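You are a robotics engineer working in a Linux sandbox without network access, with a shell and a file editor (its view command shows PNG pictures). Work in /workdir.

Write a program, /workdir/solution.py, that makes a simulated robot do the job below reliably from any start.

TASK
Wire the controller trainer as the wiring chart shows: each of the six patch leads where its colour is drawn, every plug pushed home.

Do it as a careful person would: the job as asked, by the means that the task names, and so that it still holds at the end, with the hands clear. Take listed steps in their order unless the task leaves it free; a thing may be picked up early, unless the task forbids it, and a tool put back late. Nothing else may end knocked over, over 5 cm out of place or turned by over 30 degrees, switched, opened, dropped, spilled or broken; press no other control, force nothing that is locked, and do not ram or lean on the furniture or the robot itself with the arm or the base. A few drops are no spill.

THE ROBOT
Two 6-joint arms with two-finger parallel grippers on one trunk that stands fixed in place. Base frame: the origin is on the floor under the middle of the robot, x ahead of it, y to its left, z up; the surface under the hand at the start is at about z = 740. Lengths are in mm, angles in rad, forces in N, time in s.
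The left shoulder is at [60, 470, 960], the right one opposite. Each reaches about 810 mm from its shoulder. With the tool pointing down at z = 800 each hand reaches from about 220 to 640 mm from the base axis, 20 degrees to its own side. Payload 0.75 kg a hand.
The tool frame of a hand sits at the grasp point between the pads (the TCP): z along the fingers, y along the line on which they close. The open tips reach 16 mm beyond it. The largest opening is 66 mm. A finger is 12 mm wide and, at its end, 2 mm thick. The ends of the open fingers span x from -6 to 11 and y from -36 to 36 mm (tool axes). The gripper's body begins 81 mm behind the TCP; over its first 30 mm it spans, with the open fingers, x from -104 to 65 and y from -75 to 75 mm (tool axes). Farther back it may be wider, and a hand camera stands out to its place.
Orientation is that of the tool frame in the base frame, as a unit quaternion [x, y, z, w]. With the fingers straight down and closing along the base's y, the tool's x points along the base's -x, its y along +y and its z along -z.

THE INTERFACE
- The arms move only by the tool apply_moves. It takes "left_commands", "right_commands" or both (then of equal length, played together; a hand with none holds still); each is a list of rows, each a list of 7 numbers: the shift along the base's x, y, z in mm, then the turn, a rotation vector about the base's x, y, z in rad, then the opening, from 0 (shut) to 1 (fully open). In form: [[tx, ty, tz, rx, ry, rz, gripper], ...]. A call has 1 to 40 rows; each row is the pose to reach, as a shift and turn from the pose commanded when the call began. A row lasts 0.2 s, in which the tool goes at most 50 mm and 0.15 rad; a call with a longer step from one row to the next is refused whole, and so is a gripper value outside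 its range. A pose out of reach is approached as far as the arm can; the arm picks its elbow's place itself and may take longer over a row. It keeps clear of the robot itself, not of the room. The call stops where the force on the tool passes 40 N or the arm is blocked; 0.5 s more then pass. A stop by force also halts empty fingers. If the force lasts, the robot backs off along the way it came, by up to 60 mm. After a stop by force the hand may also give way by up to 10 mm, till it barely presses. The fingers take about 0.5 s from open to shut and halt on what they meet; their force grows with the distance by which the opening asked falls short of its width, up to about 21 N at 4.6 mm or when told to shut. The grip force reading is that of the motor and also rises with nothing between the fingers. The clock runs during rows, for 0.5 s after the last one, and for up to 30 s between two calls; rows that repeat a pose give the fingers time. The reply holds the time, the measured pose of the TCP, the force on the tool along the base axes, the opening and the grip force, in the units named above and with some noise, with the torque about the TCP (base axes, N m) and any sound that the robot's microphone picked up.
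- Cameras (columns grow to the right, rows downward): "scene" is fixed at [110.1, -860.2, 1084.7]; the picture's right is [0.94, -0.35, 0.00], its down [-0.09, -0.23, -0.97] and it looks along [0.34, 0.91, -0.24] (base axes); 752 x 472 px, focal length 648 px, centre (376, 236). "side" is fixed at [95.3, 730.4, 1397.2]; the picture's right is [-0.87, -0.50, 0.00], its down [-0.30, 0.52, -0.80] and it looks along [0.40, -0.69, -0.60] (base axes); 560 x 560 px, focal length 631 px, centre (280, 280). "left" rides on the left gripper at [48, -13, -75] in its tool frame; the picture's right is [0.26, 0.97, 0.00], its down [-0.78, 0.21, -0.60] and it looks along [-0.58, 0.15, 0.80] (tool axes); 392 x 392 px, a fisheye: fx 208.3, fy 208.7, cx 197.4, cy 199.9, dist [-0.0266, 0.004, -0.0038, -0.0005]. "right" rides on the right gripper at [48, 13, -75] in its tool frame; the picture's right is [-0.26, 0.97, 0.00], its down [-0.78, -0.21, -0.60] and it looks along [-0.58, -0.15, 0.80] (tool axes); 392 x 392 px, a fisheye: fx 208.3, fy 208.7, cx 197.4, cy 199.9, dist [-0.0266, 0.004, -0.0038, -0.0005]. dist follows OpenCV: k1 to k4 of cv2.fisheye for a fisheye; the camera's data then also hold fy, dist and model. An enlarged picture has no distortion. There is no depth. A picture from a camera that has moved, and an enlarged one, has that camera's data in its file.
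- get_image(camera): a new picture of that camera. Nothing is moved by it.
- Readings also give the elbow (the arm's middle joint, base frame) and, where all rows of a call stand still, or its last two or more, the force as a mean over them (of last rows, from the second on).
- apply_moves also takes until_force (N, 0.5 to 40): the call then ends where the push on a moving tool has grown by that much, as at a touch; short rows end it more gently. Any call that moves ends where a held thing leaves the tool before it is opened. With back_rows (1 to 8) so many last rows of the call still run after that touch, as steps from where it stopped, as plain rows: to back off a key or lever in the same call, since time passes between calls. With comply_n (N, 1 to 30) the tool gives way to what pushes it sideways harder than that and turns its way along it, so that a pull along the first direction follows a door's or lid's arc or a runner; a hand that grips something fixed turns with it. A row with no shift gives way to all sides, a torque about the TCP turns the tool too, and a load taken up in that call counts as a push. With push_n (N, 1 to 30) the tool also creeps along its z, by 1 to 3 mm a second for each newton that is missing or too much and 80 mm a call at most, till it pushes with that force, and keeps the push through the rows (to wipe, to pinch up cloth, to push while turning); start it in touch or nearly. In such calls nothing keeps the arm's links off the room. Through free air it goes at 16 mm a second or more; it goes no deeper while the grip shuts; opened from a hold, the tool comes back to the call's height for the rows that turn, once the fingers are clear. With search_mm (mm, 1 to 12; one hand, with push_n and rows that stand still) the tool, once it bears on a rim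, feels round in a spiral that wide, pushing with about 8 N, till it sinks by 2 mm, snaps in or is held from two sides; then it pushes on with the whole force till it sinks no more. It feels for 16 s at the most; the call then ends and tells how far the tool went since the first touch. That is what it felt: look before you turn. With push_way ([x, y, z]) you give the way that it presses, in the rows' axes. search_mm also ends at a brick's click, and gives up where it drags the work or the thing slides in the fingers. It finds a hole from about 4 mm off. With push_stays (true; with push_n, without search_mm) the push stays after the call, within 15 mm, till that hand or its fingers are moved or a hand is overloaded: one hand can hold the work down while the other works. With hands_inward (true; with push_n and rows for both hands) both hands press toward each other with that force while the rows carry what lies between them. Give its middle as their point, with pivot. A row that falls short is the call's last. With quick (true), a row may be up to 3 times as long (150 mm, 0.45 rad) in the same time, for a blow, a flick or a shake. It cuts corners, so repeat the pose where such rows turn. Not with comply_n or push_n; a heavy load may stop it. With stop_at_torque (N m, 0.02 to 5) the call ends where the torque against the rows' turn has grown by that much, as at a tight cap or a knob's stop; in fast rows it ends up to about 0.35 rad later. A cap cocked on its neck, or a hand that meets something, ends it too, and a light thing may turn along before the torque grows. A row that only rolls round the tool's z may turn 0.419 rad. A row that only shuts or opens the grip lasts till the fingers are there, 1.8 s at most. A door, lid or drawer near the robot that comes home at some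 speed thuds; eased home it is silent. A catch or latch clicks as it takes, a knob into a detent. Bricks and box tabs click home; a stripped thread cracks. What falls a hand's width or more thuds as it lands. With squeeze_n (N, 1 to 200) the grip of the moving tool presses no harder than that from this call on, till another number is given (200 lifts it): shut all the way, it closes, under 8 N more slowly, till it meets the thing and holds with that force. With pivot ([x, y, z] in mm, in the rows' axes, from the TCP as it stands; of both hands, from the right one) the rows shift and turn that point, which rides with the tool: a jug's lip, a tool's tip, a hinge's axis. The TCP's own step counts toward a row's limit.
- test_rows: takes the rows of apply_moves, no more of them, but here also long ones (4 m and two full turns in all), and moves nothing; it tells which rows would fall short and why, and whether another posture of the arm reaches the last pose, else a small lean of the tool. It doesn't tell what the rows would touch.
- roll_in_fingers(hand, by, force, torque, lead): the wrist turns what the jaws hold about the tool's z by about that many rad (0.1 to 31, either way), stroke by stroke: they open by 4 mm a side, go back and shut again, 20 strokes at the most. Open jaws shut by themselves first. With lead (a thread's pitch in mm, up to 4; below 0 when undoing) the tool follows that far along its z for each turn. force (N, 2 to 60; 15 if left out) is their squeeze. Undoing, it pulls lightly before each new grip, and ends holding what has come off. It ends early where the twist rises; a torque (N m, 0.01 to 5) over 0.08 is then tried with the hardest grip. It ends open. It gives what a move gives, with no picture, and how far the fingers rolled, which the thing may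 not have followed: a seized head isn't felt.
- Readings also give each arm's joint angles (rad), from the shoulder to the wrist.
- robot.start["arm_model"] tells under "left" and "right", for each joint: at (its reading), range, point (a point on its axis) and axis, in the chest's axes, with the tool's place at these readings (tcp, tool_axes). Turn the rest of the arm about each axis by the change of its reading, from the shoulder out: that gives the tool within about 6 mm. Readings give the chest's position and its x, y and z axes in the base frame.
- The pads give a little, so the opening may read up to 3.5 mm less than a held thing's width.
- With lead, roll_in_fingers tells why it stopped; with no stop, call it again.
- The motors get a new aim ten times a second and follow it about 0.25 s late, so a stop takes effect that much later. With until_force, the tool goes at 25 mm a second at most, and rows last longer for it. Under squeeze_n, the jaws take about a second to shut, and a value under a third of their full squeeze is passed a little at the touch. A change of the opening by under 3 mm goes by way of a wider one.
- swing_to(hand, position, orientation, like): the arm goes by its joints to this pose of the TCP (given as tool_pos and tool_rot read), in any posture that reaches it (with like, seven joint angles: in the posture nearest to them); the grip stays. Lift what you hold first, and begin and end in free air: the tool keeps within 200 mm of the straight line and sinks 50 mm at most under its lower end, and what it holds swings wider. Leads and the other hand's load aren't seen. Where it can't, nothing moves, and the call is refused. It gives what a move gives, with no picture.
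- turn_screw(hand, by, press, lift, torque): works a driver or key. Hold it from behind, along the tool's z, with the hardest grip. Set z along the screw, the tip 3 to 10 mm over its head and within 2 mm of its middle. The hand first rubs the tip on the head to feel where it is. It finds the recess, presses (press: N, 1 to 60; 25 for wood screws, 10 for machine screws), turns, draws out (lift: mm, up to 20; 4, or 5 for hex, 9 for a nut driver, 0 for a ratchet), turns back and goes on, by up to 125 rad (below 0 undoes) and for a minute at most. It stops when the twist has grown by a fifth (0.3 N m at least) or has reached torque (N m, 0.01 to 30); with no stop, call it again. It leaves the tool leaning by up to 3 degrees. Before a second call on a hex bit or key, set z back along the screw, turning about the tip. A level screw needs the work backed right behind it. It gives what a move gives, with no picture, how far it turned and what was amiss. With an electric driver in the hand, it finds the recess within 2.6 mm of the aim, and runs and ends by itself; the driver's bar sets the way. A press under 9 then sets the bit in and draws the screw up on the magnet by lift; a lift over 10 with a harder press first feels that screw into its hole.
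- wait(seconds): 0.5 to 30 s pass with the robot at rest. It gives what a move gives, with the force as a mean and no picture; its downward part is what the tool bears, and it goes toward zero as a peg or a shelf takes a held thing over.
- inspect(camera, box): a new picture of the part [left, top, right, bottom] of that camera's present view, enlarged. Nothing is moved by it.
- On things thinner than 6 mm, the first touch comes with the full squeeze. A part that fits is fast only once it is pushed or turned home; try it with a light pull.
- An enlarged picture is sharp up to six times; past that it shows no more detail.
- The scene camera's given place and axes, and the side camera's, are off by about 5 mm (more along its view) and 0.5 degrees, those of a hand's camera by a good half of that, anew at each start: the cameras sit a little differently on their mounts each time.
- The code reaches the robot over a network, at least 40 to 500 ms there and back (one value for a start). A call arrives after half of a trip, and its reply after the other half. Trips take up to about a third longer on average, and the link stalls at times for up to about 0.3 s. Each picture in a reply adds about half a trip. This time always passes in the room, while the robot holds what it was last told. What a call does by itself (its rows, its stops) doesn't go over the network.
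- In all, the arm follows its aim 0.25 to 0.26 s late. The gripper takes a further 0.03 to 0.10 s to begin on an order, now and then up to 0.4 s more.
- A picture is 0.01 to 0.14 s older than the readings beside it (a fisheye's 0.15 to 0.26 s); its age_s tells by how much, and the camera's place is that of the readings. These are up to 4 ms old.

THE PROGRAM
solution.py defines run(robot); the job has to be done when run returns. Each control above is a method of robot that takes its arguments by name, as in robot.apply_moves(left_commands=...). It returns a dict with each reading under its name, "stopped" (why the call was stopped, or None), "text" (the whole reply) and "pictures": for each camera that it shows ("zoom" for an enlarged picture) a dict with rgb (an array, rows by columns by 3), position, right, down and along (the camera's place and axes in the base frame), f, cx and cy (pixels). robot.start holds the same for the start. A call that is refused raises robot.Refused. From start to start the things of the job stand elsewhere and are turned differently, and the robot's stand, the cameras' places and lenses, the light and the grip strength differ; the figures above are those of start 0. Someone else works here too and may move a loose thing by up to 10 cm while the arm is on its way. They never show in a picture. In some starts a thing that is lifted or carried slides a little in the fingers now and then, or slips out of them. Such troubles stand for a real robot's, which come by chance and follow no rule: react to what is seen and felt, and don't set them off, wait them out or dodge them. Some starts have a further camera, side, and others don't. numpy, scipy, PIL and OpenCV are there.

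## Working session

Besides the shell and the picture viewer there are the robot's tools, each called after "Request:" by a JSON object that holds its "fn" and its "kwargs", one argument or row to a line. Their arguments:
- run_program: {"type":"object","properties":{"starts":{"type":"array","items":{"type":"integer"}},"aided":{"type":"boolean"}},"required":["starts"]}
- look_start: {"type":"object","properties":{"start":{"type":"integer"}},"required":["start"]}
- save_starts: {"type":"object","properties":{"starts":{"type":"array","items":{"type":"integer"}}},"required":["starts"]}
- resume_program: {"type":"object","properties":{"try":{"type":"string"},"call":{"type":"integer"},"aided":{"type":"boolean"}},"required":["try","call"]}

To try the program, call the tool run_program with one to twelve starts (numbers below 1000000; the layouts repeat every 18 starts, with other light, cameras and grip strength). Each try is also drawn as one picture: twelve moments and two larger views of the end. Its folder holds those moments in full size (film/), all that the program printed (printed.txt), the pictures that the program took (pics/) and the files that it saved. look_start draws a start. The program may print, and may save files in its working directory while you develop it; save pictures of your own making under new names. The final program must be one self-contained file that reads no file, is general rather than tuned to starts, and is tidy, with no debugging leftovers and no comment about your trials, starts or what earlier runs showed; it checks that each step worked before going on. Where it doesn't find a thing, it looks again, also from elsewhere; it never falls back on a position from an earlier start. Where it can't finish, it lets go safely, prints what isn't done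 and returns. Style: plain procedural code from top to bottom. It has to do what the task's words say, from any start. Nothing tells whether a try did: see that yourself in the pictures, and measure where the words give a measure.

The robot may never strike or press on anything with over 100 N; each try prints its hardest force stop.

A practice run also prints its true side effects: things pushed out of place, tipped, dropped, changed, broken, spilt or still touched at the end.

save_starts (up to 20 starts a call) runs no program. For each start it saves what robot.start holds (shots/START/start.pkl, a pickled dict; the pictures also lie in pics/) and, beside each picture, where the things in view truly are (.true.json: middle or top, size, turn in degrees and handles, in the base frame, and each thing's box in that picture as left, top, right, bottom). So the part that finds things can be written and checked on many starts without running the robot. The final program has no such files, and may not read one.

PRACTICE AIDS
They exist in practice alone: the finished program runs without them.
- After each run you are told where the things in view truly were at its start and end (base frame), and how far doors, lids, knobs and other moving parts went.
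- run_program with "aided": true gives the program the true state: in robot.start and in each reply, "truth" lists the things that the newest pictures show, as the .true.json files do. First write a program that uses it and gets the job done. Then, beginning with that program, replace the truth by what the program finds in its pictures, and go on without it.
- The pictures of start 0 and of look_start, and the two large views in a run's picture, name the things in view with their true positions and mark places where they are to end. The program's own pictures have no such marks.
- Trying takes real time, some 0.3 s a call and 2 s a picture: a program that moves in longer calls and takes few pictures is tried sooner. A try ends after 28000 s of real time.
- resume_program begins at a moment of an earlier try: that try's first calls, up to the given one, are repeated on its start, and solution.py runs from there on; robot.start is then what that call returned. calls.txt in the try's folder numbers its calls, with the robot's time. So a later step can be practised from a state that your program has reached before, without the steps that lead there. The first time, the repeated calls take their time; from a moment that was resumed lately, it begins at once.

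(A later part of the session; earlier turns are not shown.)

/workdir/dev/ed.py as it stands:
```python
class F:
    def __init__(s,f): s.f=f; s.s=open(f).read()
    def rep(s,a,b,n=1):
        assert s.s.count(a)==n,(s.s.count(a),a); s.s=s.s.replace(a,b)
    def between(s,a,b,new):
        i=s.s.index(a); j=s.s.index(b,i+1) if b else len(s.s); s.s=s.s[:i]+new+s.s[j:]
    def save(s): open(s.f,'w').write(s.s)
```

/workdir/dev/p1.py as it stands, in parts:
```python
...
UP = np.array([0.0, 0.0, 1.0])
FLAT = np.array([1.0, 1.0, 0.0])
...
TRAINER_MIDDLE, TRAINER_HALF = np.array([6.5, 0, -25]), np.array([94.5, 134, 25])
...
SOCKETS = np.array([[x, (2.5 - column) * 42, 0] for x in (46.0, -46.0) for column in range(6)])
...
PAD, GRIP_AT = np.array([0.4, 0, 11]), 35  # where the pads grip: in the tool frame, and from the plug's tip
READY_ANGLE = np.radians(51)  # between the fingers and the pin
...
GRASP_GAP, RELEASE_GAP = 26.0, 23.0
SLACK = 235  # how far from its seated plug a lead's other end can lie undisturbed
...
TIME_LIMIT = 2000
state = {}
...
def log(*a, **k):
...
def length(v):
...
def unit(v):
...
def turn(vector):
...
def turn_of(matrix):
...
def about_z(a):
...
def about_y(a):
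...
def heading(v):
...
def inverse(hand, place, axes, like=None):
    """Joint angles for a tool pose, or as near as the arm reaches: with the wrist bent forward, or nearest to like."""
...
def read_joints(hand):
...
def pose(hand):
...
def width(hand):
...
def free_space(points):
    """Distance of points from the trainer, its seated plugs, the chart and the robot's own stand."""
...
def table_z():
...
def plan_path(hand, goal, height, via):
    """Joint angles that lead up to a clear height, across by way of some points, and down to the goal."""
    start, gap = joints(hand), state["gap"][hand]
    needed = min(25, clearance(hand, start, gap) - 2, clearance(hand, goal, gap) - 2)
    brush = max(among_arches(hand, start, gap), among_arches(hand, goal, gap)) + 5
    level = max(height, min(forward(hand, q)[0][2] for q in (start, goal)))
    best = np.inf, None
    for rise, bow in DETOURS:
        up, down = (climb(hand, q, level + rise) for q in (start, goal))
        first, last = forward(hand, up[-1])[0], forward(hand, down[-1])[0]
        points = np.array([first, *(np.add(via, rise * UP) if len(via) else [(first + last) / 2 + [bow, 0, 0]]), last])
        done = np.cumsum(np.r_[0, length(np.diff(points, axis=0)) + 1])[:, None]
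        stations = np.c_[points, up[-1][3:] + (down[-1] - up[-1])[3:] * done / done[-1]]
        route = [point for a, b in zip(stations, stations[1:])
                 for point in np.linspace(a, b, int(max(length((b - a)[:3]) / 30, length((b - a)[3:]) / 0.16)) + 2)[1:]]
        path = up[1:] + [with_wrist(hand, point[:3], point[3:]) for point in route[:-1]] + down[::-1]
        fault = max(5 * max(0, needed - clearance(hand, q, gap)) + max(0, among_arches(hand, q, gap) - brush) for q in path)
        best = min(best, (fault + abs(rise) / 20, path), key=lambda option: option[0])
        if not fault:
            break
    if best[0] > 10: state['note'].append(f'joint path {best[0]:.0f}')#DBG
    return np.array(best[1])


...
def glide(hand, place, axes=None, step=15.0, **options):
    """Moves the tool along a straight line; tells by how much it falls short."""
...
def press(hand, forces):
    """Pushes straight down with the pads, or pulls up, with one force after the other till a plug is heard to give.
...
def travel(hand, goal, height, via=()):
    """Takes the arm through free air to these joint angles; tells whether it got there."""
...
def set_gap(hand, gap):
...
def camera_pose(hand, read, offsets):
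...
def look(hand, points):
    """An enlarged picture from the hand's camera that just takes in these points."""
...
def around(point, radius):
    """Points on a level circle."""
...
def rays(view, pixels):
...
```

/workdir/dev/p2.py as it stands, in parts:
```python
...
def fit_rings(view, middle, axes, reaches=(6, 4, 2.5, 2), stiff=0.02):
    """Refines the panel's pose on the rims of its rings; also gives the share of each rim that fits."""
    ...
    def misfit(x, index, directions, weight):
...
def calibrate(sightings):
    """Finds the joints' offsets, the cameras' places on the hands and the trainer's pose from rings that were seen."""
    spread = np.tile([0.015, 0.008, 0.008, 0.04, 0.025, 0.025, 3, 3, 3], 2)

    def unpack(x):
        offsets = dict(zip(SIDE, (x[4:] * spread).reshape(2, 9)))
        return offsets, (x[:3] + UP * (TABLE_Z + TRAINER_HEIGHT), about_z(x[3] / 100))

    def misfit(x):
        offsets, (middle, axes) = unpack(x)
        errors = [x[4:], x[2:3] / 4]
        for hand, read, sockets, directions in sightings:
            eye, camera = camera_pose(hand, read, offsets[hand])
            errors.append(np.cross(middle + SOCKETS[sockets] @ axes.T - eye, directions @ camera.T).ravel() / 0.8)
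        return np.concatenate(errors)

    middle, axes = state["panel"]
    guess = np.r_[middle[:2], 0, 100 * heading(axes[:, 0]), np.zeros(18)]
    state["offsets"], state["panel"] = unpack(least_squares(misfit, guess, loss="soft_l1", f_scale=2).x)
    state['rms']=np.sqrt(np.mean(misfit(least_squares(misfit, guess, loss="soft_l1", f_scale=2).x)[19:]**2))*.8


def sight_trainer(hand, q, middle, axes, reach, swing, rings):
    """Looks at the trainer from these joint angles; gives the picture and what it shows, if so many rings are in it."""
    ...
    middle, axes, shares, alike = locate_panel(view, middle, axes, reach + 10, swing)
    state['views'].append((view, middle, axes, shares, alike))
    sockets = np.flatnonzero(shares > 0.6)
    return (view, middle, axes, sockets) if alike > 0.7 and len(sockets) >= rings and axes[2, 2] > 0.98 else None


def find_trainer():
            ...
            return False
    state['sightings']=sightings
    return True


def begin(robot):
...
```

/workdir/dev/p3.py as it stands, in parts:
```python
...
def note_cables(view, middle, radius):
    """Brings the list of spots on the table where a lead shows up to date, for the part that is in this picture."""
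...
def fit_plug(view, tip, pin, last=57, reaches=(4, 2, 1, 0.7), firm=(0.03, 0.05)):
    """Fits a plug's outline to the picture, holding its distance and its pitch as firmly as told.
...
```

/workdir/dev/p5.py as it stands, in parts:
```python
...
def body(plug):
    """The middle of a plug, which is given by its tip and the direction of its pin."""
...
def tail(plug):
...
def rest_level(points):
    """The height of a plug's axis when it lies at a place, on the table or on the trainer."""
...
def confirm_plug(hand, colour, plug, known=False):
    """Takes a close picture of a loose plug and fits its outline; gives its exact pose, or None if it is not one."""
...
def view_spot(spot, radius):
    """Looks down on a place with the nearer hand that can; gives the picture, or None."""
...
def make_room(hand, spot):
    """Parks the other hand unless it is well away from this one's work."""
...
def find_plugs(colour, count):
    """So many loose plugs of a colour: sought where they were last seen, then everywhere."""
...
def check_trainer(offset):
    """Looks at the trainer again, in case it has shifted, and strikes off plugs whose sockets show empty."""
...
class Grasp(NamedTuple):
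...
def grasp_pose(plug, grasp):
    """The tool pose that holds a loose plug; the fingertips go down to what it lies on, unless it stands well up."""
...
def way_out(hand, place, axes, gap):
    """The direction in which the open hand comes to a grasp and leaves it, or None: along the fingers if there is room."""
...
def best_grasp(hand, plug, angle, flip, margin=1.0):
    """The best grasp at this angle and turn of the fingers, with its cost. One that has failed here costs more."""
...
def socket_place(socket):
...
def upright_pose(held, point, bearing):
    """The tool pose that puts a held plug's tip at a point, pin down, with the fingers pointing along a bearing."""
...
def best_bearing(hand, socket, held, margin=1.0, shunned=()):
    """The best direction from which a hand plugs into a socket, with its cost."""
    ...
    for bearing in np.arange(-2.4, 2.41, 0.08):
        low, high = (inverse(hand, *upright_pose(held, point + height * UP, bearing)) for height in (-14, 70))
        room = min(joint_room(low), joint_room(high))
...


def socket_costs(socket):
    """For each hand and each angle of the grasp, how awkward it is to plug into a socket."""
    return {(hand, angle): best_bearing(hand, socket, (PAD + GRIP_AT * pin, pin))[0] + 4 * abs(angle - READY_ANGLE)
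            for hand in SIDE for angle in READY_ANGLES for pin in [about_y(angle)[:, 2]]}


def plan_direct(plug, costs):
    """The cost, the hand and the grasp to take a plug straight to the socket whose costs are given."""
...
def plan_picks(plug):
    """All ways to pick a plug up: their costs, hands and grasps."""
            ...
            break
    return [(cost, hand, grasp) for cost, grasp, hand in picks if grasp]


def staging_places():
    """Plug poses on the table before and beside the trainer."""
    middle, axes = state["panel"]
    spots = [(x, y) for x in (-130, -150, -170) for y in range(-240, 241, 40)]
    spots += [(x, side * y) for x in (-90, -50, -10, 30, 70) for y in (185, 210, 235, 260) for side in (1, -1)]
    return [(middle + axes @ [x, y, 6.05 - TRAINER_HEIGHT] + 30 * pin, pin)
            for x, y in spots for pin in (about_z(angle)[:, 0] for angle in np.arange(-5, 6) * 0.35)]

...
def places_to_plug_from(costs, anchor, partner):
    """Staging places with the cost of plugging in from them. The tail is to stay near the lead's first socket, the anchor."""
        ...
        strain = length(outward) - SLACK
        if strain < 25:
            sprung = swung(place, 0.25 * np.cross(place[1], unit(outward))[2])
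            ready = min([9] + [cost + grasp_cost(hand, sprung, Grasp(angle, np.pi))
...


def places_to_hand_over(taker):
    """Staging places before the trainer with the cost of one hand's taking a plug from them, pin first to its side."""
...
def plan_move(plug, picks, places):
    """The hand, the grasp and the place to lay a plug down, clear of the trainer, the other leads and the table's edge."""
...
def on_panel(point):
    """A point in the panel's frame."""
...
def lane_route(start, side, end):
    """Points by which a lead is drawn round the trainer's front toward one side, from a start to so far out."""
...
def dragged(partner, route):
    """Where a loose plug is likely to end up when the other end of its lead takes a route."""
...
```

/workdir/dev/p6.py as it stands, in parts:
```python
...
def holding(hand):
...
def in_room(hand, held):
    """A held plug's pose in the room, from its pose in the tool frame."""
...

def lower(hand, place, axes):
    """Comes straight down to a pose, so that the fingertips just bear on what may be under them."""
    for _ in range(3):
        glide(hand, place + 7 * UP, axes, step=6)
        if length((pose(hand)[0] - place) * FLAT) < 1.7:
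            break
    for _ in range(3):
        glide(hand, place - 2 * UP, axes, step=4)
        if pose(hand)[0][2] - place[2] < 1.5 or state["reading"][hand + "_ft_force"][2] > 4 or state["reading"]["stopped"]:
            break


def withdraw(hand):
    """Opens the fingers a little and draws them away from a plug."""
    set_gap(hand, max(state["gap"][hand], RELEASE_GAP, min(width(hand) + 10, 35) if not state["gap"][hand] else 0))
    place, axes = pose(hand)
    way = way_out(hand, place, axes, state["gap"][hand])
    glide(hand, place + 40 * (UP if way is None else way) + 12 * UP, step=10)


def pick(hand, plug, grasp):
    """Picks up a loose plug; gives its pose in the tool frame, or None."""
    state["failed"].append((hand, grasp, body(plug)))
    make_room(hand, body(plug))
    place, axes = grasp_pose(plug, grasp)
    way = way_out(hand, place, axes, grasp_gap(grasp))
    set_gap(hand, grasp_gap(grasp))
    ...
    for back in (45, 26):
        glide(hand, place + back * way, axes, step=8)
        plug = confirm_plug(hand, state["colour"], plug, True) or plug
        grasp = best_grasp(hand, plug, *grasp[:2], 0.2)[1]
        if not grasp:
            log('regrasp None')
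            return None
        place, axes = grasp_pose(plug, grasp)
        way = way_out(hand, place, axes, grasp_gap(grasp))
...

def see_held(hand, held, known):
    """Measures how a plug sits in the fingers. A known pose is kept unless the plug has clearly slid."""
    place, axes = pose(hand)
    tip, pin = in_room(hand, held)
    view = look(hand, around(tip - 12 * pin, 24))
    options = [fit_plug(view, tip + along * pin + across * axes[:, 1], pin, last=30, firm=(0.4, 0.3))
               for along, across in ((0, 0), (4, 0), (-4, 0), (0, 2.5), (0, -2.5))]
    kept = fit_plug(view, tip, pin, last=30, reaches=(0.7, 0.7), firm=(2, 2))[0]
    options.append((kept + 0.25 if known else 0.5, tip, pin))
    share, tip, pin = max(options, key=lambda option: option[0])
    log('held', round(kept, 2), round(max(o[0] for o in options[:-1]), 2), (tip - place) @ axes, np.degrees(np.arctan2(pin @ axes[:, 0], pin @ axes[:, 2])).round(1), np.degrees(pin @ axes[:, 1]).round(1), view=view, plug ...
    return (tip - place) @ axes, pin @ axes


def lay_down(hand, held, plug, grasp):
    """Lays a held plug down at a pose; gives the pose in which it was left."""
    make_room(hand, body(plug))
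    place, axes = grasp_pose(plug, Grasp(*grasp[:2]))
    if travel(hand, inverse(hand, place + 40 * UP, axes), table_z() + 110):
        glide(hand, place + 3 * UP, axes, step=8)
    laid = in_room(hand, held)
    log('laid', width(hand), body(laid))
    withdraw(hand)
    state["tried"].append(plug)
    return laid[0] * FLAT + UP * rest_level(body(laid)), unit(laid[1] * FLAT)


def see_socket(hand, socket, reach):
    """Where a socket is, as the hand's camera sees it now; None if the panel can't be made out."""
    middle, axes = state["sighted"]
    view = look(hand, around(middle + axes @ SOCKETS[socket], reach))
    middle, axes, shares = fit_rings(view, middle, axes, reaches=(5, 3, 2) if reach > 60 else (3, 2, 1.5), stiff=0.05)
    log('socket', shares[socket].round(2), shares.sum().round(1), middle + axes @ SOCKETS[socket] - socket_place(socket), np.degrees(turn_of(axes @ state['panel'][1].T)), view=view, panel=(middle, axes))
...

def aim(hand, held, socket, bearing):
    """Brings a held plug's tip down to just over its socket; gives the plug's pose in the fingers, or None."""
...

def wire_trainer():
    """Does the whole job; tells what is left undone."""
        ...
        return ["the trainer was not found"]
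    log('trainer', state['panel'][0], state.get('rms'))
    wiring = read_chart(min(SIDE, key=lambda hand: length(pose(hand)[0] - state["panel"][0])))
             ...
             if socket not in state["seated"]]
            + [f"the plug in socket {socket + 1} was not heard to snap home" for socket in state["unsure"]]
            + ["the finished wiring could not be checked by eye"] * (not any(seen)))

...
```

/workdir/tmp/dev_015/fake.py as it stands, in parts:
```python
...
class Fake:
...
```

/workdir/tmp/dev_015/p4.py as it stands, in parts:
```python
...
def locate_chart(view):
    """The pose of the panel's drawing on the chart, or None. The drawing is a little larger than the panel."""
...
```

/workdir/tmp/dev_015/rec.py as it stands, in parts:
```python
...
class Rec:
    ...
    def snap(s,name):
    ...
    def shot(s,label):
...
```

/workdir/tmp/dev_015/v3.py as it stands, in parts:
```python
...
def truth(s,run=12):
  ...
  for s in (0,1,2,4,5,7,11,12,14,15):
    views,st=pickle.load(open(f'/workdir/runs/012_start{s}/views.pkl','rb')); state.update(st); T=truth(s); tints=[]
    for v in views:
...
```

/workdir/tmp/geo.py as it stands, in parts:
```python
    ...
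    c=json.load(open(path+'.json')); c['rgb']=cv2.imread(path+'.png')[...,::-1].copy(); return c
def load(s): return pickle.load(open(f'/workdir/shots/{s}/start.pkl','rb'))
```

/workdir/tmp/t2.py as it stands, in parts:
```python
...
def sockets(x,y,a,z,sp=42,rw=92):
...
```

View /workdir/tmp/a.png

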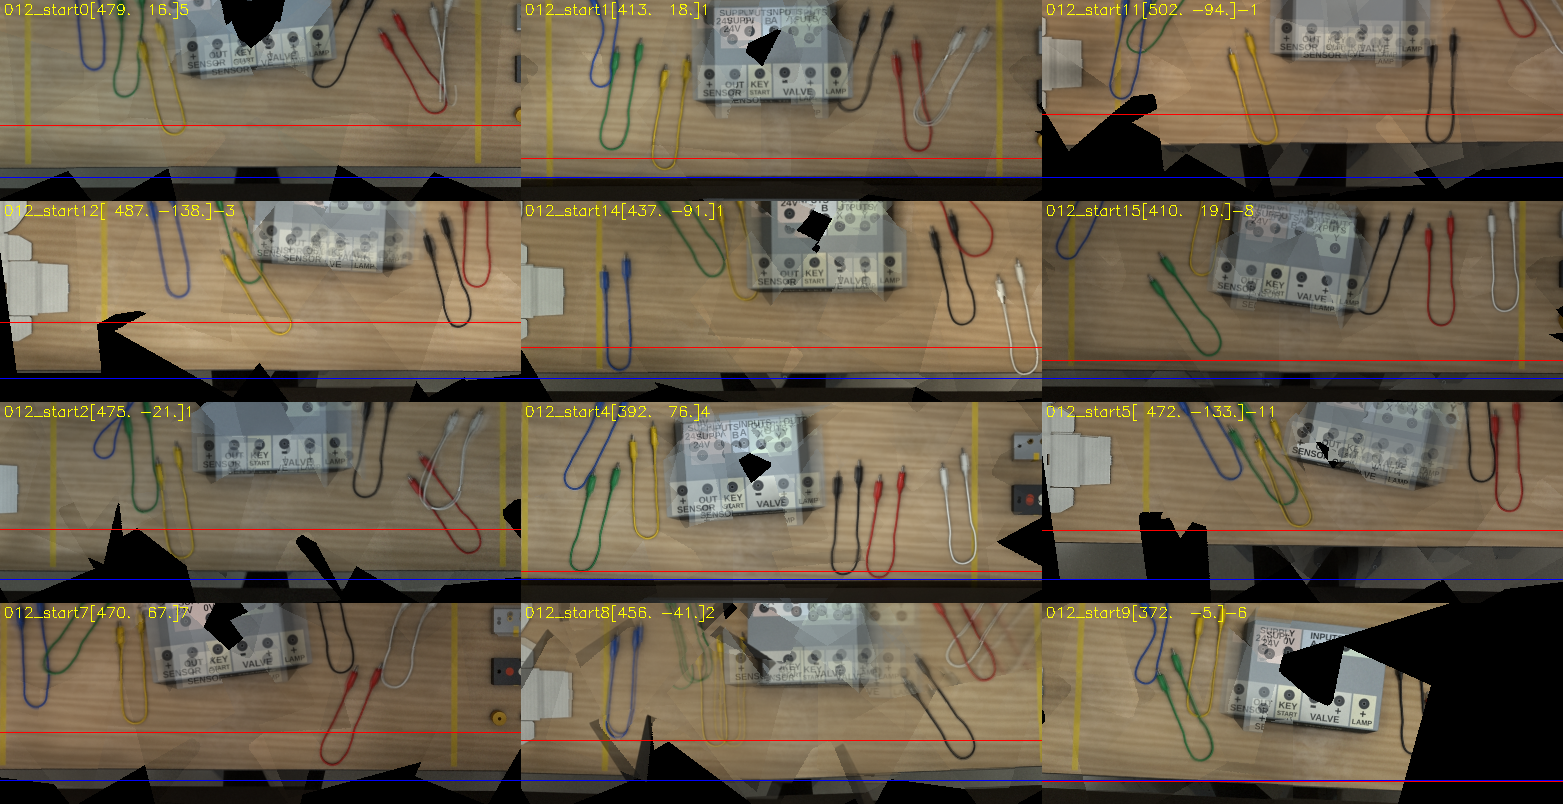

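```bash
cd /workdir/dev; python - <<'E'
from ed import F
f=F('p2.py')
f.rep('''    state['sightings']=sightings
''','''    state["edge"] = max(state["panel"][0][0] - 200, 185)  # the table reaches at least this far toward the robot
    state['sightings']=sightings#DBG
''')
f.rep('''    state['rms']=np.sqrt(np.mean(misfit(least_squares(misfit, guess, loss="soft_l1", f_scale=2).x)[19:]**2))*.8
''','')
f.rep('''    state['views'].append((view, middle, axes, shares, alike))
''','')
f.save()
f=F('p6.py')
f.between('def lower(','def pick(','''def lower(hand, place, axes):
    """Comes straight down to a pose, so that the fingertips just bear on what may be under them. Stops at an obstacle."""
    for _ in range(3):
        short = glide(hand, place + 7 * UP, axes, step=6)
        state['note'].append(round(short, 1))#DBG
        if short > 8:
            return
        if length((pose(hand)[0] - place) * FLAT) < 1.7:
            break
    for _ in range(3):
        short = glide(hand, place - 2 * UP, axes, step=4)
        state['note'].append(round(short, 1))#DBG
        if short > 8 or pose(hand)[0][2] - place[2] < 1.5 or state["reading"][hand + "_ft_force"][2] > 4:
            return


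def withdraw(hand):
    """Opens the fingers a little and draws them away from a plug."""
    if not state["gap"][hand]:
        set_gap(hand, np.clip(round(width(hand)) + 12, RELEASE_GAP, 35))
    place, axes = pose(hand)
    way = way_out(hand, place, axes, state["gap"][hand])
    glide(hand, place + 40 * (UP if way is None else way) + 12 * UP, step=10)


''')
f.rep('''        glide(hand, place + back * way, axes, step=8)
        plug = confirm_plug(hand, state["colour"], plug, True) or plug
        grasp = best_grasp(hand, plug, *grasp[:2], 0.2)[1]
        if not grasp:
            log('regrasp None')
            return None
''','''        short = glide(hand, place + back * way, axes, step=8)
        plug = confirm_plug(hand, state["colour"], plug, True) or plug
        grasp = best_grasp(hand, plug, *grasp[:2], 0.2)[1]
        if short > 15 or not grasp:
            log('regrasp None', short)
            withdraw(hand)
            return None
''')
f.between('def see_held(','def see_socket(','''def see_held(hand, held, known):
    """Measures how a plug sits in the fingers; None if it can't be made out. A known pose is kept unless it clearly changed."""
    place, axes = pose(hand)
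    tip, pin = in_room(hand, held)
    for radius, slides, pitches in ((24, (0, 4, -4), (0,)), (38, (0, 6, -6, 12, -12), (0, 0.2, -0.2, 0.4, -0.4))):
        view = look(hand, around(tip - 12 * pin, radius))
        starts = [(tip + aside * axes[:, 1], pin) for aside in (2.5, -2.5)]
        starts += [(tip - GRIP_AT * pin + (GRIP_AT + slide) * way, way) for slide in slides for pitch in pitches
                   for way in [turn(pitch * axes[:, 1]) @ pin]]
        share, *kept = fit_plug(view, tip, pin, last=30, reaches=(0.7, 0.7), firm=(2, 2))
        options = [(share + 0.25 * known, *kept)] + [fit_plug(view, *start, last=30, firm=(0.4, 0.3)) for start in starts]
        share, *plug = max(options, key=lambda option: option[0])
        log('held', round(options[0][0] - .25 * known, 2), round(max(o[0] for o in options[1:]), 2), (plug[0] - place) @ axes, np.degrees(np.arctan2(plug[1] @ axes[:, 0], plug[1] @ axes[:, 2])).round(1), np.degrees(plug[1] @ axes[:, 1]).round(1), radius, view=view, plug=plug)
        if share > 0.6:
            return (plug[0] - place) @ axes, plug[1] @ axes
    return None


def lay_down(hand, held, plug, grasp, via):
    """Lays a held plug down at a pose; gives the pose in which it was left."""
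    make_room(hand, body(plug))
    place, axes = grasp_pose(plug, Grasp(*grasp[:2]))
    if travel(hand, inverse(hand, place + 40 * UP, axes), table_z() + 110, via) and holding(hand):
        glide(hand, place + 3 * UP, axes, step=8)
    laid = in_room(hand, held)
    log('laid', width(hand), body(laid))
    withdraw(hand)
    state["tried"].append(plug)
    return laid[0] * FLAT + UP * rest_level(body(laid)), unit(laid[1] * FLAT)


''')
f.between('def aim(','def wire_trainer(','''def approach(hand, held, socket, bearing):
    """Brings a held plug down toward its socket, looking at both; gives the plug's pose in the fingers, or None."""
    state["sighted"], seen = state["panel"], False
    for height, reach in ((45, 90), (22, 45)):
        if held and holding(hand):
            glide(hand, *upright_pose(held, sighted_place(socket) + height * UP, bearing), step=8)
            seen |= see_socket(hand, socket, reach)
            held = see_held(hand, held, True)
    state["stirred"] |= length((sighted_place(socket) - socket_place(socket)) * FLAT) > 4
    return held if seen else None


def hover(hand, held, socket, bearing):
    """Brings a held plug's tip to just over the middle of its socket; tells whether it got there."""
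    for height in (8, 5, 4, 4, 4):
        glide(hand, *upright_pose(held, sighted_place(socket) + height * UP, bearing), step=8)
        if height > 6:
            see_socket(hand, socket, 45)
        error = in_room(hand, held)[0] - sighted_place(socket)
        log('aim', height, error @ about_z(bearing))
        if length(error * FLAT) < 0.7 and error[2] < 9:
            break
    return holding(hand) and length(error * FLAT) < 3


def true_tip(hand, held, socket):
    """From a plug that stands on the panel: by how much its tip is off what the picture alone suggests, in the tool frame."""
    eye, tip = camera_pose(hand, read_joints(hand), state["offsets"][hand])[0], in_room(hand, held)[0]
    normal = state["sighted"][1][:, 2]
    beyond = (sighted_place(socket) - tip) @ normal / (unit(tip - eye) @ normal)
    log('contact', round(beyond, 1), tip + beyond * unit(tip - eye) - sighted_place(socket))
    return np.clip(beyond, -7, 7) * unit(tip - eye) @ pose(hand)[1]


def seat(hand, held, socket, bearing):
    """Sets a plug on its socket and presses it till it snaps home. After a miss it sees where the tip stands, and aims anew."""
    drift = state["drift"][hand]
    for force, aside in ((7, 0), (8, 0), (10, 0), (10, 1.8), (10, -1.8)):
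        aimed = held[0] + drift + aside * np.cross(held[1], [0, 1, 0]), held[1]
        if not hover(hand, aimed, socket, bearing):
            break
        glide(hand, pose(hand)[0] - UP * (in_room(hand, aimed)[0] - sighted_place(socket) + 4), step=4)
        state['note'].append(((in_room(hand, aimed)[0] - sighted_place(socket)) @ about_z(bearing)).round(1).tolist())#DBG
        press(hand, [force])
        entered = (sighted_place(socket) - in_room(hand, aimed)[0])[2] > 5.5
        if entered and "snap" not in state["heard"]:
            press(hand, [13, 17, 21, 25])
        log('peck', 'SNAP' if 'snap' in state['heard'] else 'jam' if entered else 'miss', (in_room(hand, aimed)[0] - sighted_place(socket)) @ about_z(bearing), width(hand), 'drift', drift)
        if "snap" in state["heard"]:
            state["drift"][hand] = (state["drift"][hand] + drift) / 2
            return True
        if not entered and see_socket(hand, socket, 45):
            held = see_held(hand, held, True)
            if not held:
                break
            drift = true_tip(hand, held, socket)
        glide(hand, pose(hand)[0] + UP * (18 if entered else 6), step=6)
    return False


def plug_in(hand, held, socket):
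    """Carries a held plug to its socket and pushes it home, from a second side if need be; tells whether it is in."""
    bearings = []
    while holding(hand) and len(bearings) < 2:
        held = see_held(hand, held, False)
        if not held or not 24 < (held[0] - PAD) @ held[1] < 44:
            break
        cost, bearing = best_bearing(hand, socket, held, 0.3, bearings)
        log('bearing', hand, socket, round(cost, 1), np.degrees(bearing).round())
        make_room(hand, socket_place(socket))
        above = inverse(hand, *upright_pose(held, socket_place(socket) + 70 * UP, bearing))
        if cost == np.inf or not travel(hand, above, table_z() + 160):
            break
        seen = approach(hand, held, socket, bearing)
        if seen and seat(hand, seen, socket, bearing):
            return True
        state["stirred"] = True
        bearings.append(bearing)
        glide(hand, pose(hand)[0] + 55 * UP, step=8)
    return False


def unplug(hand, socket):
    """Pulls a seated plug out again; gives its pose in the tool frame, or None."""
    held, state["sighted"] = ready_hold(READY_ANGLE), state["panel"]
    cost, bearing = best_bearing(hand, socket, held, 0.3)
    place, axes = upright_pose(held, socket_place(socket) - PIN * UP, bearing)
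    way = unit(UP / 3 - axes[:, 2])
    make_room(hand, place)
    set_gap(hand, GRASP_GAP)
    if cost == np.inf or not travel(hand, inverse(hand, place + 80 * way, axes), table_z() + 160):
        return None
    for back in (55, 28, 0, 0):
        place = upright_pose(held, sighted_place(socket) - PIN * UP, bearing)[0]
        short = glide(hand, place + back * way, axes, step=6)
        if back:
            see_socket(hand, socket, 35 + back)
    if short < 5:
        set_gap(hand, 0)
    log('unplug', socket, round(short, 1), width(hand))
    if holding(hand):
        press(hand, [-6, -10, -14, -18, -22])
        log('unplugged', state['heard'], width(hand))
        if "pop" in state["heard"] or pose(hand)[0][2] - place[2] > 25:
            del state["seated"][socket]
            glide(hand, place + 70 * UP, step=8)
    state["stirred"] = True
    if holding(hand) and socket not in state["seated"]:
        return held
    withdraw(hand)
    return None


# ---------------------------------------------------------------- the job

def carry(plug, partner, hand, grasp, place, held=None, via=()):
    """Takes a plug, which may be held already, to another place on the table."""
    log('move', hand, grasp and np.degrees(grasp[:4]).round(), place and body(place), place and np.degrees(heading(place[1])).round(), np.round(via).tolist())
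    if not hand:
        state["failed"].append((None, None, body(plug)))
    held = hand and (held or pick(hand, plug, grasp))
    if held:
        laid = lay_down(hand, held, place, grasp, via)
        state["loose"][state["colour"]] = [laid] + ([dragged(partner, [*via, tail(laid)])] if partner else [])


def tow(plug, picks, sockets, held=None):
    """Draws a lead far out to one side, so that its other plug follows into the open, and lays it beside the trainer."""
    side, middle = SIDE[picks[0][1]], state["panel"][0]
    via = ([] if held else lane_route(body(plug), side, 300)) + [middle * FLAT + [-60, side * 520, table_z() + 220]]
    partner = middle * FLAT + [-125, side * 185, table_z() + 6], np.array([0, -side, 0])
    places = [option for option in places_to_plug_from(socket_costs(sockets[1]), socket_place(sockets[0]), partner)
              if side * on_panel(body(option[1]))[1] > TRAINER_HALF[1]]
    hand, grasp, place = plan_move(plug, picks, places)
    log('tow', hand)
    if held and not hand:
        _, hand, grasp = picks[0]
        place = min(places, key=lambda option: option[0])[1]
    carry(plug, partner, hand, grasp, place, held, via)


def fetch(plugs, sockets):
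    """Brings a loose lead a step nearer to lying in the open on the side of its first socket."""
    taker = "left" if SOCKETS[sockets[0], 1] > 0 else "right"
    options = [(cost + 2 * (hand != taker) - SIDE[taker] * body(plug)[1] / 300, hand, index)
               for index, plug in enumerate(plugs) for cost, hand, _ in picks_of(plug)]
    if not options:
        state["tried"].append(plugs[0])
        return
    _, hand, index = min(options)
    plug, partner = plugs[index], plugs[1 - index] if len(plugs) > 1 else None
    picks = [option for option in picks_of(plug) if option[1] == hand]
    if hand == taker:
        tow(plug, picks, sockets)
    else:
        hand, grasp, place = plan_move(plug, picks, places_to_hand_over(taker))
        via = place and lane_route(body(plug), SIDE[taker], SIDE[taker] * on_panel(body(place))[1])
        carry(plug, partner, hand, grasp, place, via=via)


def start_over(sockets):
    """Pulls out the one plug of a lead that is in, to draw its other plug from where it can't be found or picked up."""
    socket = next(socket for socket in sockets if socket in state["seated"])
    hand = "left" if SOCKETS[socket, 1] > 0 else "right"
    held = unplug(hand, socket)
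    state.update(tried=[], failed=[])
    if held:
        tow((socket_place(socket), np.array([1.0, 0, 0])), [(0, hand, Grasp(READY_ANGLE, np.pi))], sockets, held)


def stuck(plug):
    """Whether a loose plug lies where it can't be picked up."""
    failures = sum(length(spot - body(plug)) < 25 for _, _, spot in state["failed"])
    return failures > 2 or min([np.inf] + [option[0] for option in picks_of(plug)]) > 14


def advance(colour, sockets):
    """Takes one step with a lead: plugs one end in, or lays it where it is easier to take."""
    empty = [socket for socket in sockets if socket not in state["seated"]]
    plugs = find_plugs(colour, len(empty))
    state["picks"] = {}
    trouble = len(plugs) < len(empty) or any(map(stuck, plugs))
    if trouble: log('trouble', len(plugs), [stuck(p) for p in plugs])#DBG
    if len(empty) == 1 and (trouble or len(state["tried"]) > 5):
        return start_over(sockets)
    if not plugs:
        state["stirred"] = True
        return
    astray = any(on_panel(body(plug))[1] * np.sign(SOCKETS[sockets[0], 1]) < -20 for plug in plugs)
    if len(empty) == 2 and (trouble or astray) and len(state["tried"]) < 6:
        return fetch(plugs, sockets)
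    socket, costs = empty[0], socket_costs(empty[0])
    anchor = socket_place(min(sockets, key=lambda socket: socket in empty))
    options = []
    for plug, partner in zip(plugs, plugs[::-1] if len(plugs) > 1 else [None]):
        strain = length((tail(partner) - anchor) * FLAT) - SLACK if partner else 0
        cramp = max(0, 40 - free_space(body(partner)[None])[0]) / 12 if partner else 0
        cost, hand, grasp = plan_direct(plug, costs)
        rank = min(cost, 20) + cramp + (10 + strain / 50 if strain > 0 else strain / 100)
        options.append((rank, cost, strain, hand, grasp, plug, partner))
    _, cost, strain, hand, grasp, plug, partner = min(options, key=lambda option: option[0])
    log('plan', colour, socket, {h: round(float(costs[h, READY_ANGLE]), 1) for h in SIDE}, round(cost, 1), round(strain), hand, grasp and np.degrees(grasp[:4]).round())
    if strain > 0 and len(state["tried"]) < 5:
        move = plan_move(partner, picks_of(partner), places_to_plug_from(socket_costs(empty[1]), anchor, plug))
        if move[0]:
            return carry(partner, plug, *move)
    if cost > min(costs.values()) + 3 + len(state["tried"]):
        move = plan_move(plug, picks_of(plug), places_to_plug_from(costs, anchor, partner))
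        if move[0] or not hand:
            return carry(plug, partner, *move)
    held = hand and pick(hand, plug, grasp)
    if not held:
        return
    if plug_in(hand, held, socket):
        state["seated"][socket] = colour
        state["loose"][colour] = [partner] if partner else []
        state["tried"] = []
    elif holding(hand):
        place = plan_move(plug, [(0, hand, grasp)], places_to_plug_from(costs, anchor, partner))[2]
        return carry(plug, partner, hand, grasp, place or plug, held)
    withdraw(hand)


def wire(colour, sockets):
    """Works at one lead till both its plugs are in."""
    state.update(colour=colour, tried=[], failed=[])
    for k in range(14):
        if state["stirred"]:
            check_trainer(np.array([0, 20 * np.sign(SOCKETS[sockets[0], 1]), 0]))
        if all(socket in state["seated"] for socket in sockets) or state["reading"]["time_s"] > TIME_LIMIT:
            break
        advance(colour, sockets)
        state['robot'].shot(f'{colour}{k}'); state['robot'].wait(seconds=0.5); state['robot'].snap(f'{colour} {k} {len(state["seated"])}')#DBG
    state["stirred"] = True


''')
f.between('def see_socket(','def approach(','''def sighted_place(socket):
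    """Where a socket is, as the hand's camera saw the panel last."""
    middle, axes = state["sighted"]
    return middle + axes @ SOCKETS[socket]


def see_socket(hand, socket, reach):
    """Looks at the panel round a socket; tells whether it could be made out."""
    view = look(hand, around(sighted_place(socket), reach))
    middle, axes, shares = fit_rings(view, *state["sighted"], reaches=(5, 3, 2) if reach > 60 else (3, 2, 1.5), stiff=0.05)
    log('socket', shares[socket].round(2), shares.sum().round(1), middle + axes @ SOCKETS[socket] - socket_place(socket), np.degrees(turn_of(axes @ state['panel'][1].T)), view=view, panel=(middle, axes))
    if shares[socket] < 0.3 and shares.sum() < 1.5:
        return False
    state["sighted"] = middle, axes
    return True


''')
f.rep('''            + [f"the plug in socket {socket + 1} was not heard to snap home" for socket in state["unsure"]]
''','')
f.rep(", state.get('rms'))",")")
f.save()
f=F('p5.py')
f.rep('''def socket_costs(socket):''','''def ready_hold(angle):
    """A plug's pose in the tool frame when it is gripped square, at an angle to the fingers."""
    pin = about_y(angle)[:, 2]
    return PAD + GRIP_AT * pin, pin


def socket_costs(socket):''')
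f.rep('''best_bearing(hand, socket, (PAD + GRIP_AT * pin, pin))[0] + 4 * abs(angle - READY_ANGLE)
            for hand in SIDE for angle in READY_ANGLES for pin in [about_y(angle)[:, 2]]}''','''best_bearing(hand, socket, ready_hold(angle))[0] + 4 * abs(angle - READY_ANGLE)
            for hand in SIDE for angle in READY_ANGLES}''')
f.rep('for height in (-14, 70))','for height in (-PIN, 70))')
f.rep('''    return [(cost, hand, grasp) for cost, grasp, hand in picks if grasp]
''','''    return [(cost, hand, grasp) for cost, grasp, hand in picks if grasp]


def picks_of(plug):
    """The ways to pick a plug up, planned once in each step."""
    key = tuple(plug[0])
    if key not in state["picks"]:
        state["picks"][key] = plan_picks(plug)
    return state["picks"][key]
''')
f.save()
f=F('p1.py')
f.rep('''WOOD = ''','''PIN = 14  # how deep a plug's tip is in the panel when it is home
WOOD = ''')
f.save()
E
python undefined.py p6; grep -n "glide(.*until\|= glide\|if glide\|not glide\|follow(" p?.py
```

```text
unused: ['functools', 'NamedTuple', 'run']
p1.py:287:def follow(hand, path, **options):
p1.py:309:    follow(hand, path[1:], **options)
p1.py:334:        follow(hand, plan_path(hand, goal, height, () if attempt else via))
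p6.py:26:        short = glide(hand, place + 7 * UP, axes, step=6)
p6.py:33:        short = glide(hand, place - 2 * UP, axes, step=4)
p6.py:58:        short = glide(hand, place + back * way, axes, step=8)
p6.py:232:        short = glide(hand, place + back * way, axes, step=6)
p6.py:401:        glide(hand, place * FLAT + UP * (rest_level(place) + 25), until_force=15)
```

```bash
cd /workdir/dev; python - <<'E'
from ed import F
f=F('p6.py')
f.rep('(18 if entered else 6)','(19 if entered else 9)')
f.save()
f=F('p5.py')
f.rep('''        if strain < 25:
''','''        if strain < 25 and not (partner and on_panel(anchor)[1] * on_panel(body(place))[1] < 0):
''')
f.save()
E
cat > v13.py <<'E'
import p6,p5,p1,sys,glob
from p6 import *
from v3 import truth
from fake import Fake
import pickle,time
np.set_printoptions(precision=0,suppress=True,linewidth=170)
W={'red': [0, 6], 'blue': [1, 9], 'yellow': [2, 8], 'black': [3, 7], 'white': [4, 11], 'green': [5, 10]}
out=[]
def find(c,n):
    view_spot(body(state['loose'][c][0]),170); return state['loose'][c]
p6.find_plugs=find; p5.look=lambda h,p:None; p5.note_cables=lambda *a:None
p6.confirm_plug=lambda h,c,p,k=False:p
p6.see_held=lambda h,held,k:held; p6.see_socket=lambda *a:True; p6.check_trainer=lambda o:True
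p6.width=lambda h: state['gap'][h] or 11
def press(h,f): p1.press(h,[1]); state['heard']='snap' if f[0]>0 else 'pop'
p6.press=press
def logger(*a,**k):
    n=[x for x in state['note'] if isinstance(x,str)]; state['note'].clear(); out.extend(x.replace('joint path ','JP') for x in n)
    if a[0]=='move': out.append(f'M{a[1][0]}{a[2][0]:.0f}>{on_panel(a[3])[:2].round().astype(int).tolist()}@{a[4]:.0f}v{len(a[5])}'.replace(' ','') if a[1] else 'M-')
    if a[0]=='bearing': out.append(f'={a[2]}{a[1][0]}({a[3]}@{a[4]:.0f})')
    if a[0] in('tow','trouble','lost','regrasp None','unplug'): out.append(a[0])
class R(Fake):
    Refused=KeyError
    def read(s): return dict(Fake.read(s),left_ft_force=[0,0,0],right_ft_force=[0,0,0])
    def apply_moves(s,**kw):
        for k,rows in kw.items():
            r=np.vstack([np.zeros(7),rows]); assert length(np.diff(r[:,:3],axis=0)).max()<50 and max(length(turn_of(turn(b[3:6])@turn(a[3:6]).T)) for a,b in zip(r,r[1:]))<.15
        return Fake.apply_moves(s,**kw)
    def __getattr__(s,n): return lambda *a,**k:None
for s in map(int,sys.argv[1:]):
    views,st=pickle.load(open(f'/workdir/runs/012_start{s}/views.pkl','rb')); rb=R(pickle.load(open(f'/workdir/shots/{s}/start.pkl','rb'))); begin(rb); state.update({k:st[k] for k in('panel','offsets','pattern')}); state.update(logger=logger,reading=rb.read(),edge=max(st['panel'][0][0]-200,185))
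    m,a=locate_chart(views[5]); state['chart']=(m+a@CHART_MIDDLE,a,CHART_HALF); state['loose']={}
    for v in views:
        if v['axes'][2,2]<-.6:
            d=rays(v,np.array([196.,196])); note_cables(v,v['place']+d*(744-v['place'][2])/d[2],190)
    for t in truth(s):
        pin=about_z(np.radians(t['yaw']+90))[:,0]; state['loose'].setdefault(t['name'].split()[0],[]).append((np.array(t['centre'])+28.5*pin,pin))
    state['loose']['white']=[(p[0]+[20,-100,0],p[1]) for p in state['loose']['red']]
    t=time.time(); print('start',s,st['panel'][0],round(np.degrees(heading(st['panel'][1][:,0]))),len(state['cables']))
    for c in ('yellow','black','blue','white','red','green'):
        out.clear(); wire(c,W[c]); state['cables']=state['cables'][state['cables'][:,2]!=list(COLOURS).index(c)]
        print('  ',c,' '.join(out),'' if all(x in state['seated'] for x in W[c]) else 'FAIL')
    out.clear(); del state['seated'][10]; state['picks']={}; start_over(W['green']); print('   undo',' '.join(out))
    print('  ',round(time.time()-t),'s cpu',round(rb.rows*.2),'s rows')
E
export OMP_NUM_THREADS=1; (python v13.py 0 1 2 4 5 7 > /tmp/a.txt 2>&1 &  python v13.py 8 9 11 12 14 15 > /tmp/b.txt 2>&1; wait); cat /tmp/a.txt /tmp/b.txt | cut -c1-220
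```

```text
start 0 [479.  16. 790.] 5 10775
   yellow =2l(0.3@-73) =8l(0.2@-105) 
   black =3r(0.5@73) Mr90>[-150,-120]@-80v0 =7l(0.2@-110) 
   blue Ml90>[-50,210]@0v0 =1l(0.2@-83) =9l(0.9@9) 
   white Mr90>[-90,-185]@0v0 =4r(0.3@73) =11r(0.2@110) 
   red Mr115>[-170,-80]@100v1 tow Ml115>[-10,235]@0v3 =0l(0.2@-92) =6l(0.2@-105) 
   green Ml65>[-150,-80]@-40v2 tow Mr65>[30,-260]@0v2 =5r(0.4@83) =10r(0.8@5) 
   undo unplug tow Mr51>[-50,-260]@0v1
   17 s cpu 686 s rows
start 1 [413.  18. 787.] 1 8314
   yellow =2l(0.2@-96) =8l(0.2@14) 
   black =3r(0.3@83) =7r(1.7@-5) 
   blue Ml90>[-10,210]@-20v0 =1l(0.2@-105) =9l(0.4@5) 
   white Mr90>[70,-235]@20v0 =4r(0.2@96) =11r(0.2@133) 
   red Mr90>[-150,0]@40v1 tow Ml90>[-10,210]@-60v2 JP24 =0l(0.2@-110) =6l(0.3@-105) 
   green Ml90>[-150,-80]@-60v2 tow Mr90>[-50,-260]@-20v2 JP91 =5r(0.2@105) =10r(0.8@0) 
   undo unplug tow Mr51>[30,-260]@0v1 JP46
   16 s cpu 653 s rows
start 2 [475. -21. 791.] 1 9846
   yellow =2l(0.4@-18) =8l(0.2@-5) 
   black =3r(0.3@73) =7r(1.0@0) 
   blue =1l(0.4@-78) =9l(1.1@5) 
   white Mr90>[30,-260]@0v0 =4r(0.2@83) =11r(0.2@119) 
   red Mr115>[-170,-80]@100v1 tow Ml115>[-50,260]@-20v3 =0l(0.2@-87) =6l(0.2@-105) 
   green Ml65>[-170,-80]@-80v2 tow Mr65>[-50,-260]@-20v2 =5r(0.2@92) =10r(1.0@0) 
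   undo unplug tow Mr51>[-50,-260]@0v1
   13 s cpu 636 s rows
start 4 [392.  76. 791.] 4 8478
   yellow =2l(0.2@28) =8l(0.2@37) 
   black =3r(0.4@83) Mr115>[-10,-210]@0v0 =7r(2.4@14) 
   blue =1l(0.2@-124) =9l(0.2@23) 
   white Mr90>[30,-260]@0v0 =4r(0.2@92) =11r(0.2@128) 
   red Mr90>[-150,-80]@20v1 tow Ml90>[70,210]@-60v3 JP58 JP29 =0l(0.2@-128) JP22 =6l(0.3@-105) 
   green Ml50>[-130,-240]@-80v3 JP99 tow Mr90>[30,-260]@0v1 =5r(0.2@101) =10r(0.9@5) 
   undo unplug tow Mr51>[30,-260]@0v1 JP160
   18 s cpu 674 s rows
start 5 [ 472. -133.  791.] -11 11429
   yellow =2r(0.2@92) Ml65>[70,235]@-20v0 =8l(0.7@-32) 
   black =3r(0.2@96) =7r(0.3@-14) 
   blue Ml65>[-130,160]@20v0 =1l(1.6@-69) =9r(0.3@96) 
   white Mr90>[-50,-210]@0v0 =4r(0.2@105) =11r(0.2@124) 
   red Mr115>[-170,40]@100v1 tow Ml115>[-150,240]@40v2 Ml65>[70,260]@-20v0 =0l(0.8@-69) =6l(0.3@-83) 
   green Ml65>[-170,80]@-80v1 tow Mr90>[70,-260]@-20v3 =5r(0.2@110) =10r(1.0@-9) 
   undo unplug tow Mr51>[70,-260]@-20v1
   18 s cpu 749 s rows
start 7 [470.  67. 790.] 7 10443
   yellow =2l(0.2@9) =8l(0.2@23) 
   black =3r(0.7@69) =7r(2.3@18) 
   blue Ml90>[-10,235]@0v0 =1l(0.2@-96) =9l(0.5@14) 
   white Mr90>[-10,-260]@-20v0 =4r(0.5@73) =11r(0.2@105) 
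   red Mr65>[-170,-120]@100v1 tow Ml115>[-10,235]@0v3 =0l(0.2@-101) =6l(0.3@-96) 
   green Ml90>[-170,-80]@-60v2 tow Mr90>[-10,-260]@0v2 =5r(0.7@73) =10r(1.1@9) 
   undo unplug tow Mr51>[70,-260]@0v1
   15 s cpu 665 s rows
start 8 [456. -41. 793.] 2 12144
   yellow trouble tow Ml90>[30,210]@-20v1 =2l(0.4@-18) =8l(0.2@-101) 
   black Mr90>[70,-210]@60v0 =3r(0.2@87) =7r(0.7@-5) 
   blue Ml90>[-10,260]@20v0 =1l(0.2@-83) =9l(1.4@5) 
   white Mr90>[-10,-235]@60v0 =4r(0.2@96) =11r(0.2@128) 
   red Mr50>[-130,200]@60v2 tow Ml90>[-10,260]@20v1 =0l(0.2@-92) =6l(0.2@-110) 
   green Ml65>[-170,-40]@-80v2 tow Mr65>[-50,-260]@-20v2 =5r(0.2@101) =10r(1.1@0) 
   undo unplug tow Mr51>[-50,-260]@0v1
   21 s cpu 751 s rows
start 9 [372.  -5. 788.] -6 6636
   yellow =2l(0.3@-101) =8l(0.2@14) 
   black =3r(0.3@105) Mr50>[30,-210]@20v0 =7r(1.6@-9) 
   blue Ml90>[70,210]@-80v0 =1l(0.2@-110) =9l(0.3@0) 
   white Mr90>[70,-235]@20v0 =4r(0.3@115) =11r(0.2@119) 
   red Mr90>[-130,40]@20v1 tow Ml90>[70,210]@-80v2 JP86 =0l(0.2@-115) =6l(0.2@-115) 
AttributeError: 'NoneType' object has no attribute 'rint'

The above exception was the direct cause of the following exception:

Traceback (most recent call last):
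  File "/workdir/dev/v13.py", line 41, in <module>
    out.clear(); wire(c,W[c]); state['cables']=state['cables'][state['cables'][:,2]!=list(COLOURS).index(c)]
                 ~~~~^^^^^^^^
  File "/workdir/dev/p6.py", line 369, in wire
    advance(colour, sockets)
    ~~~~~~~^^^^^^^^^^^^^^^^^
  File "/workdir/dev/p6.py", line 328, in advance
    return fetch(plugs, sockets)
  File "/workdir/dev/p6.py", line 295, in fetch
    carry(plug, partner, hand, grasp, place, via=via)
    ~~~~~^^^^^^^^^^^^^^^^^^^^^^^^^^^^^^^^^^^^^^^^^^^^
  File "/workdir/dev/p6.py", line 255, in carry
    log('move', hand, grasp and np.degrees(grasp[:4]).round(), place and body(place), place and np.degrees(heading(place[1])).round(), np.round(via).tolist())
                                                                                                                                       ~~~~~~~~^^^^^
TypeError: loop of ufunc does not support argument 0 of type NoneType which has no callable rint method
```

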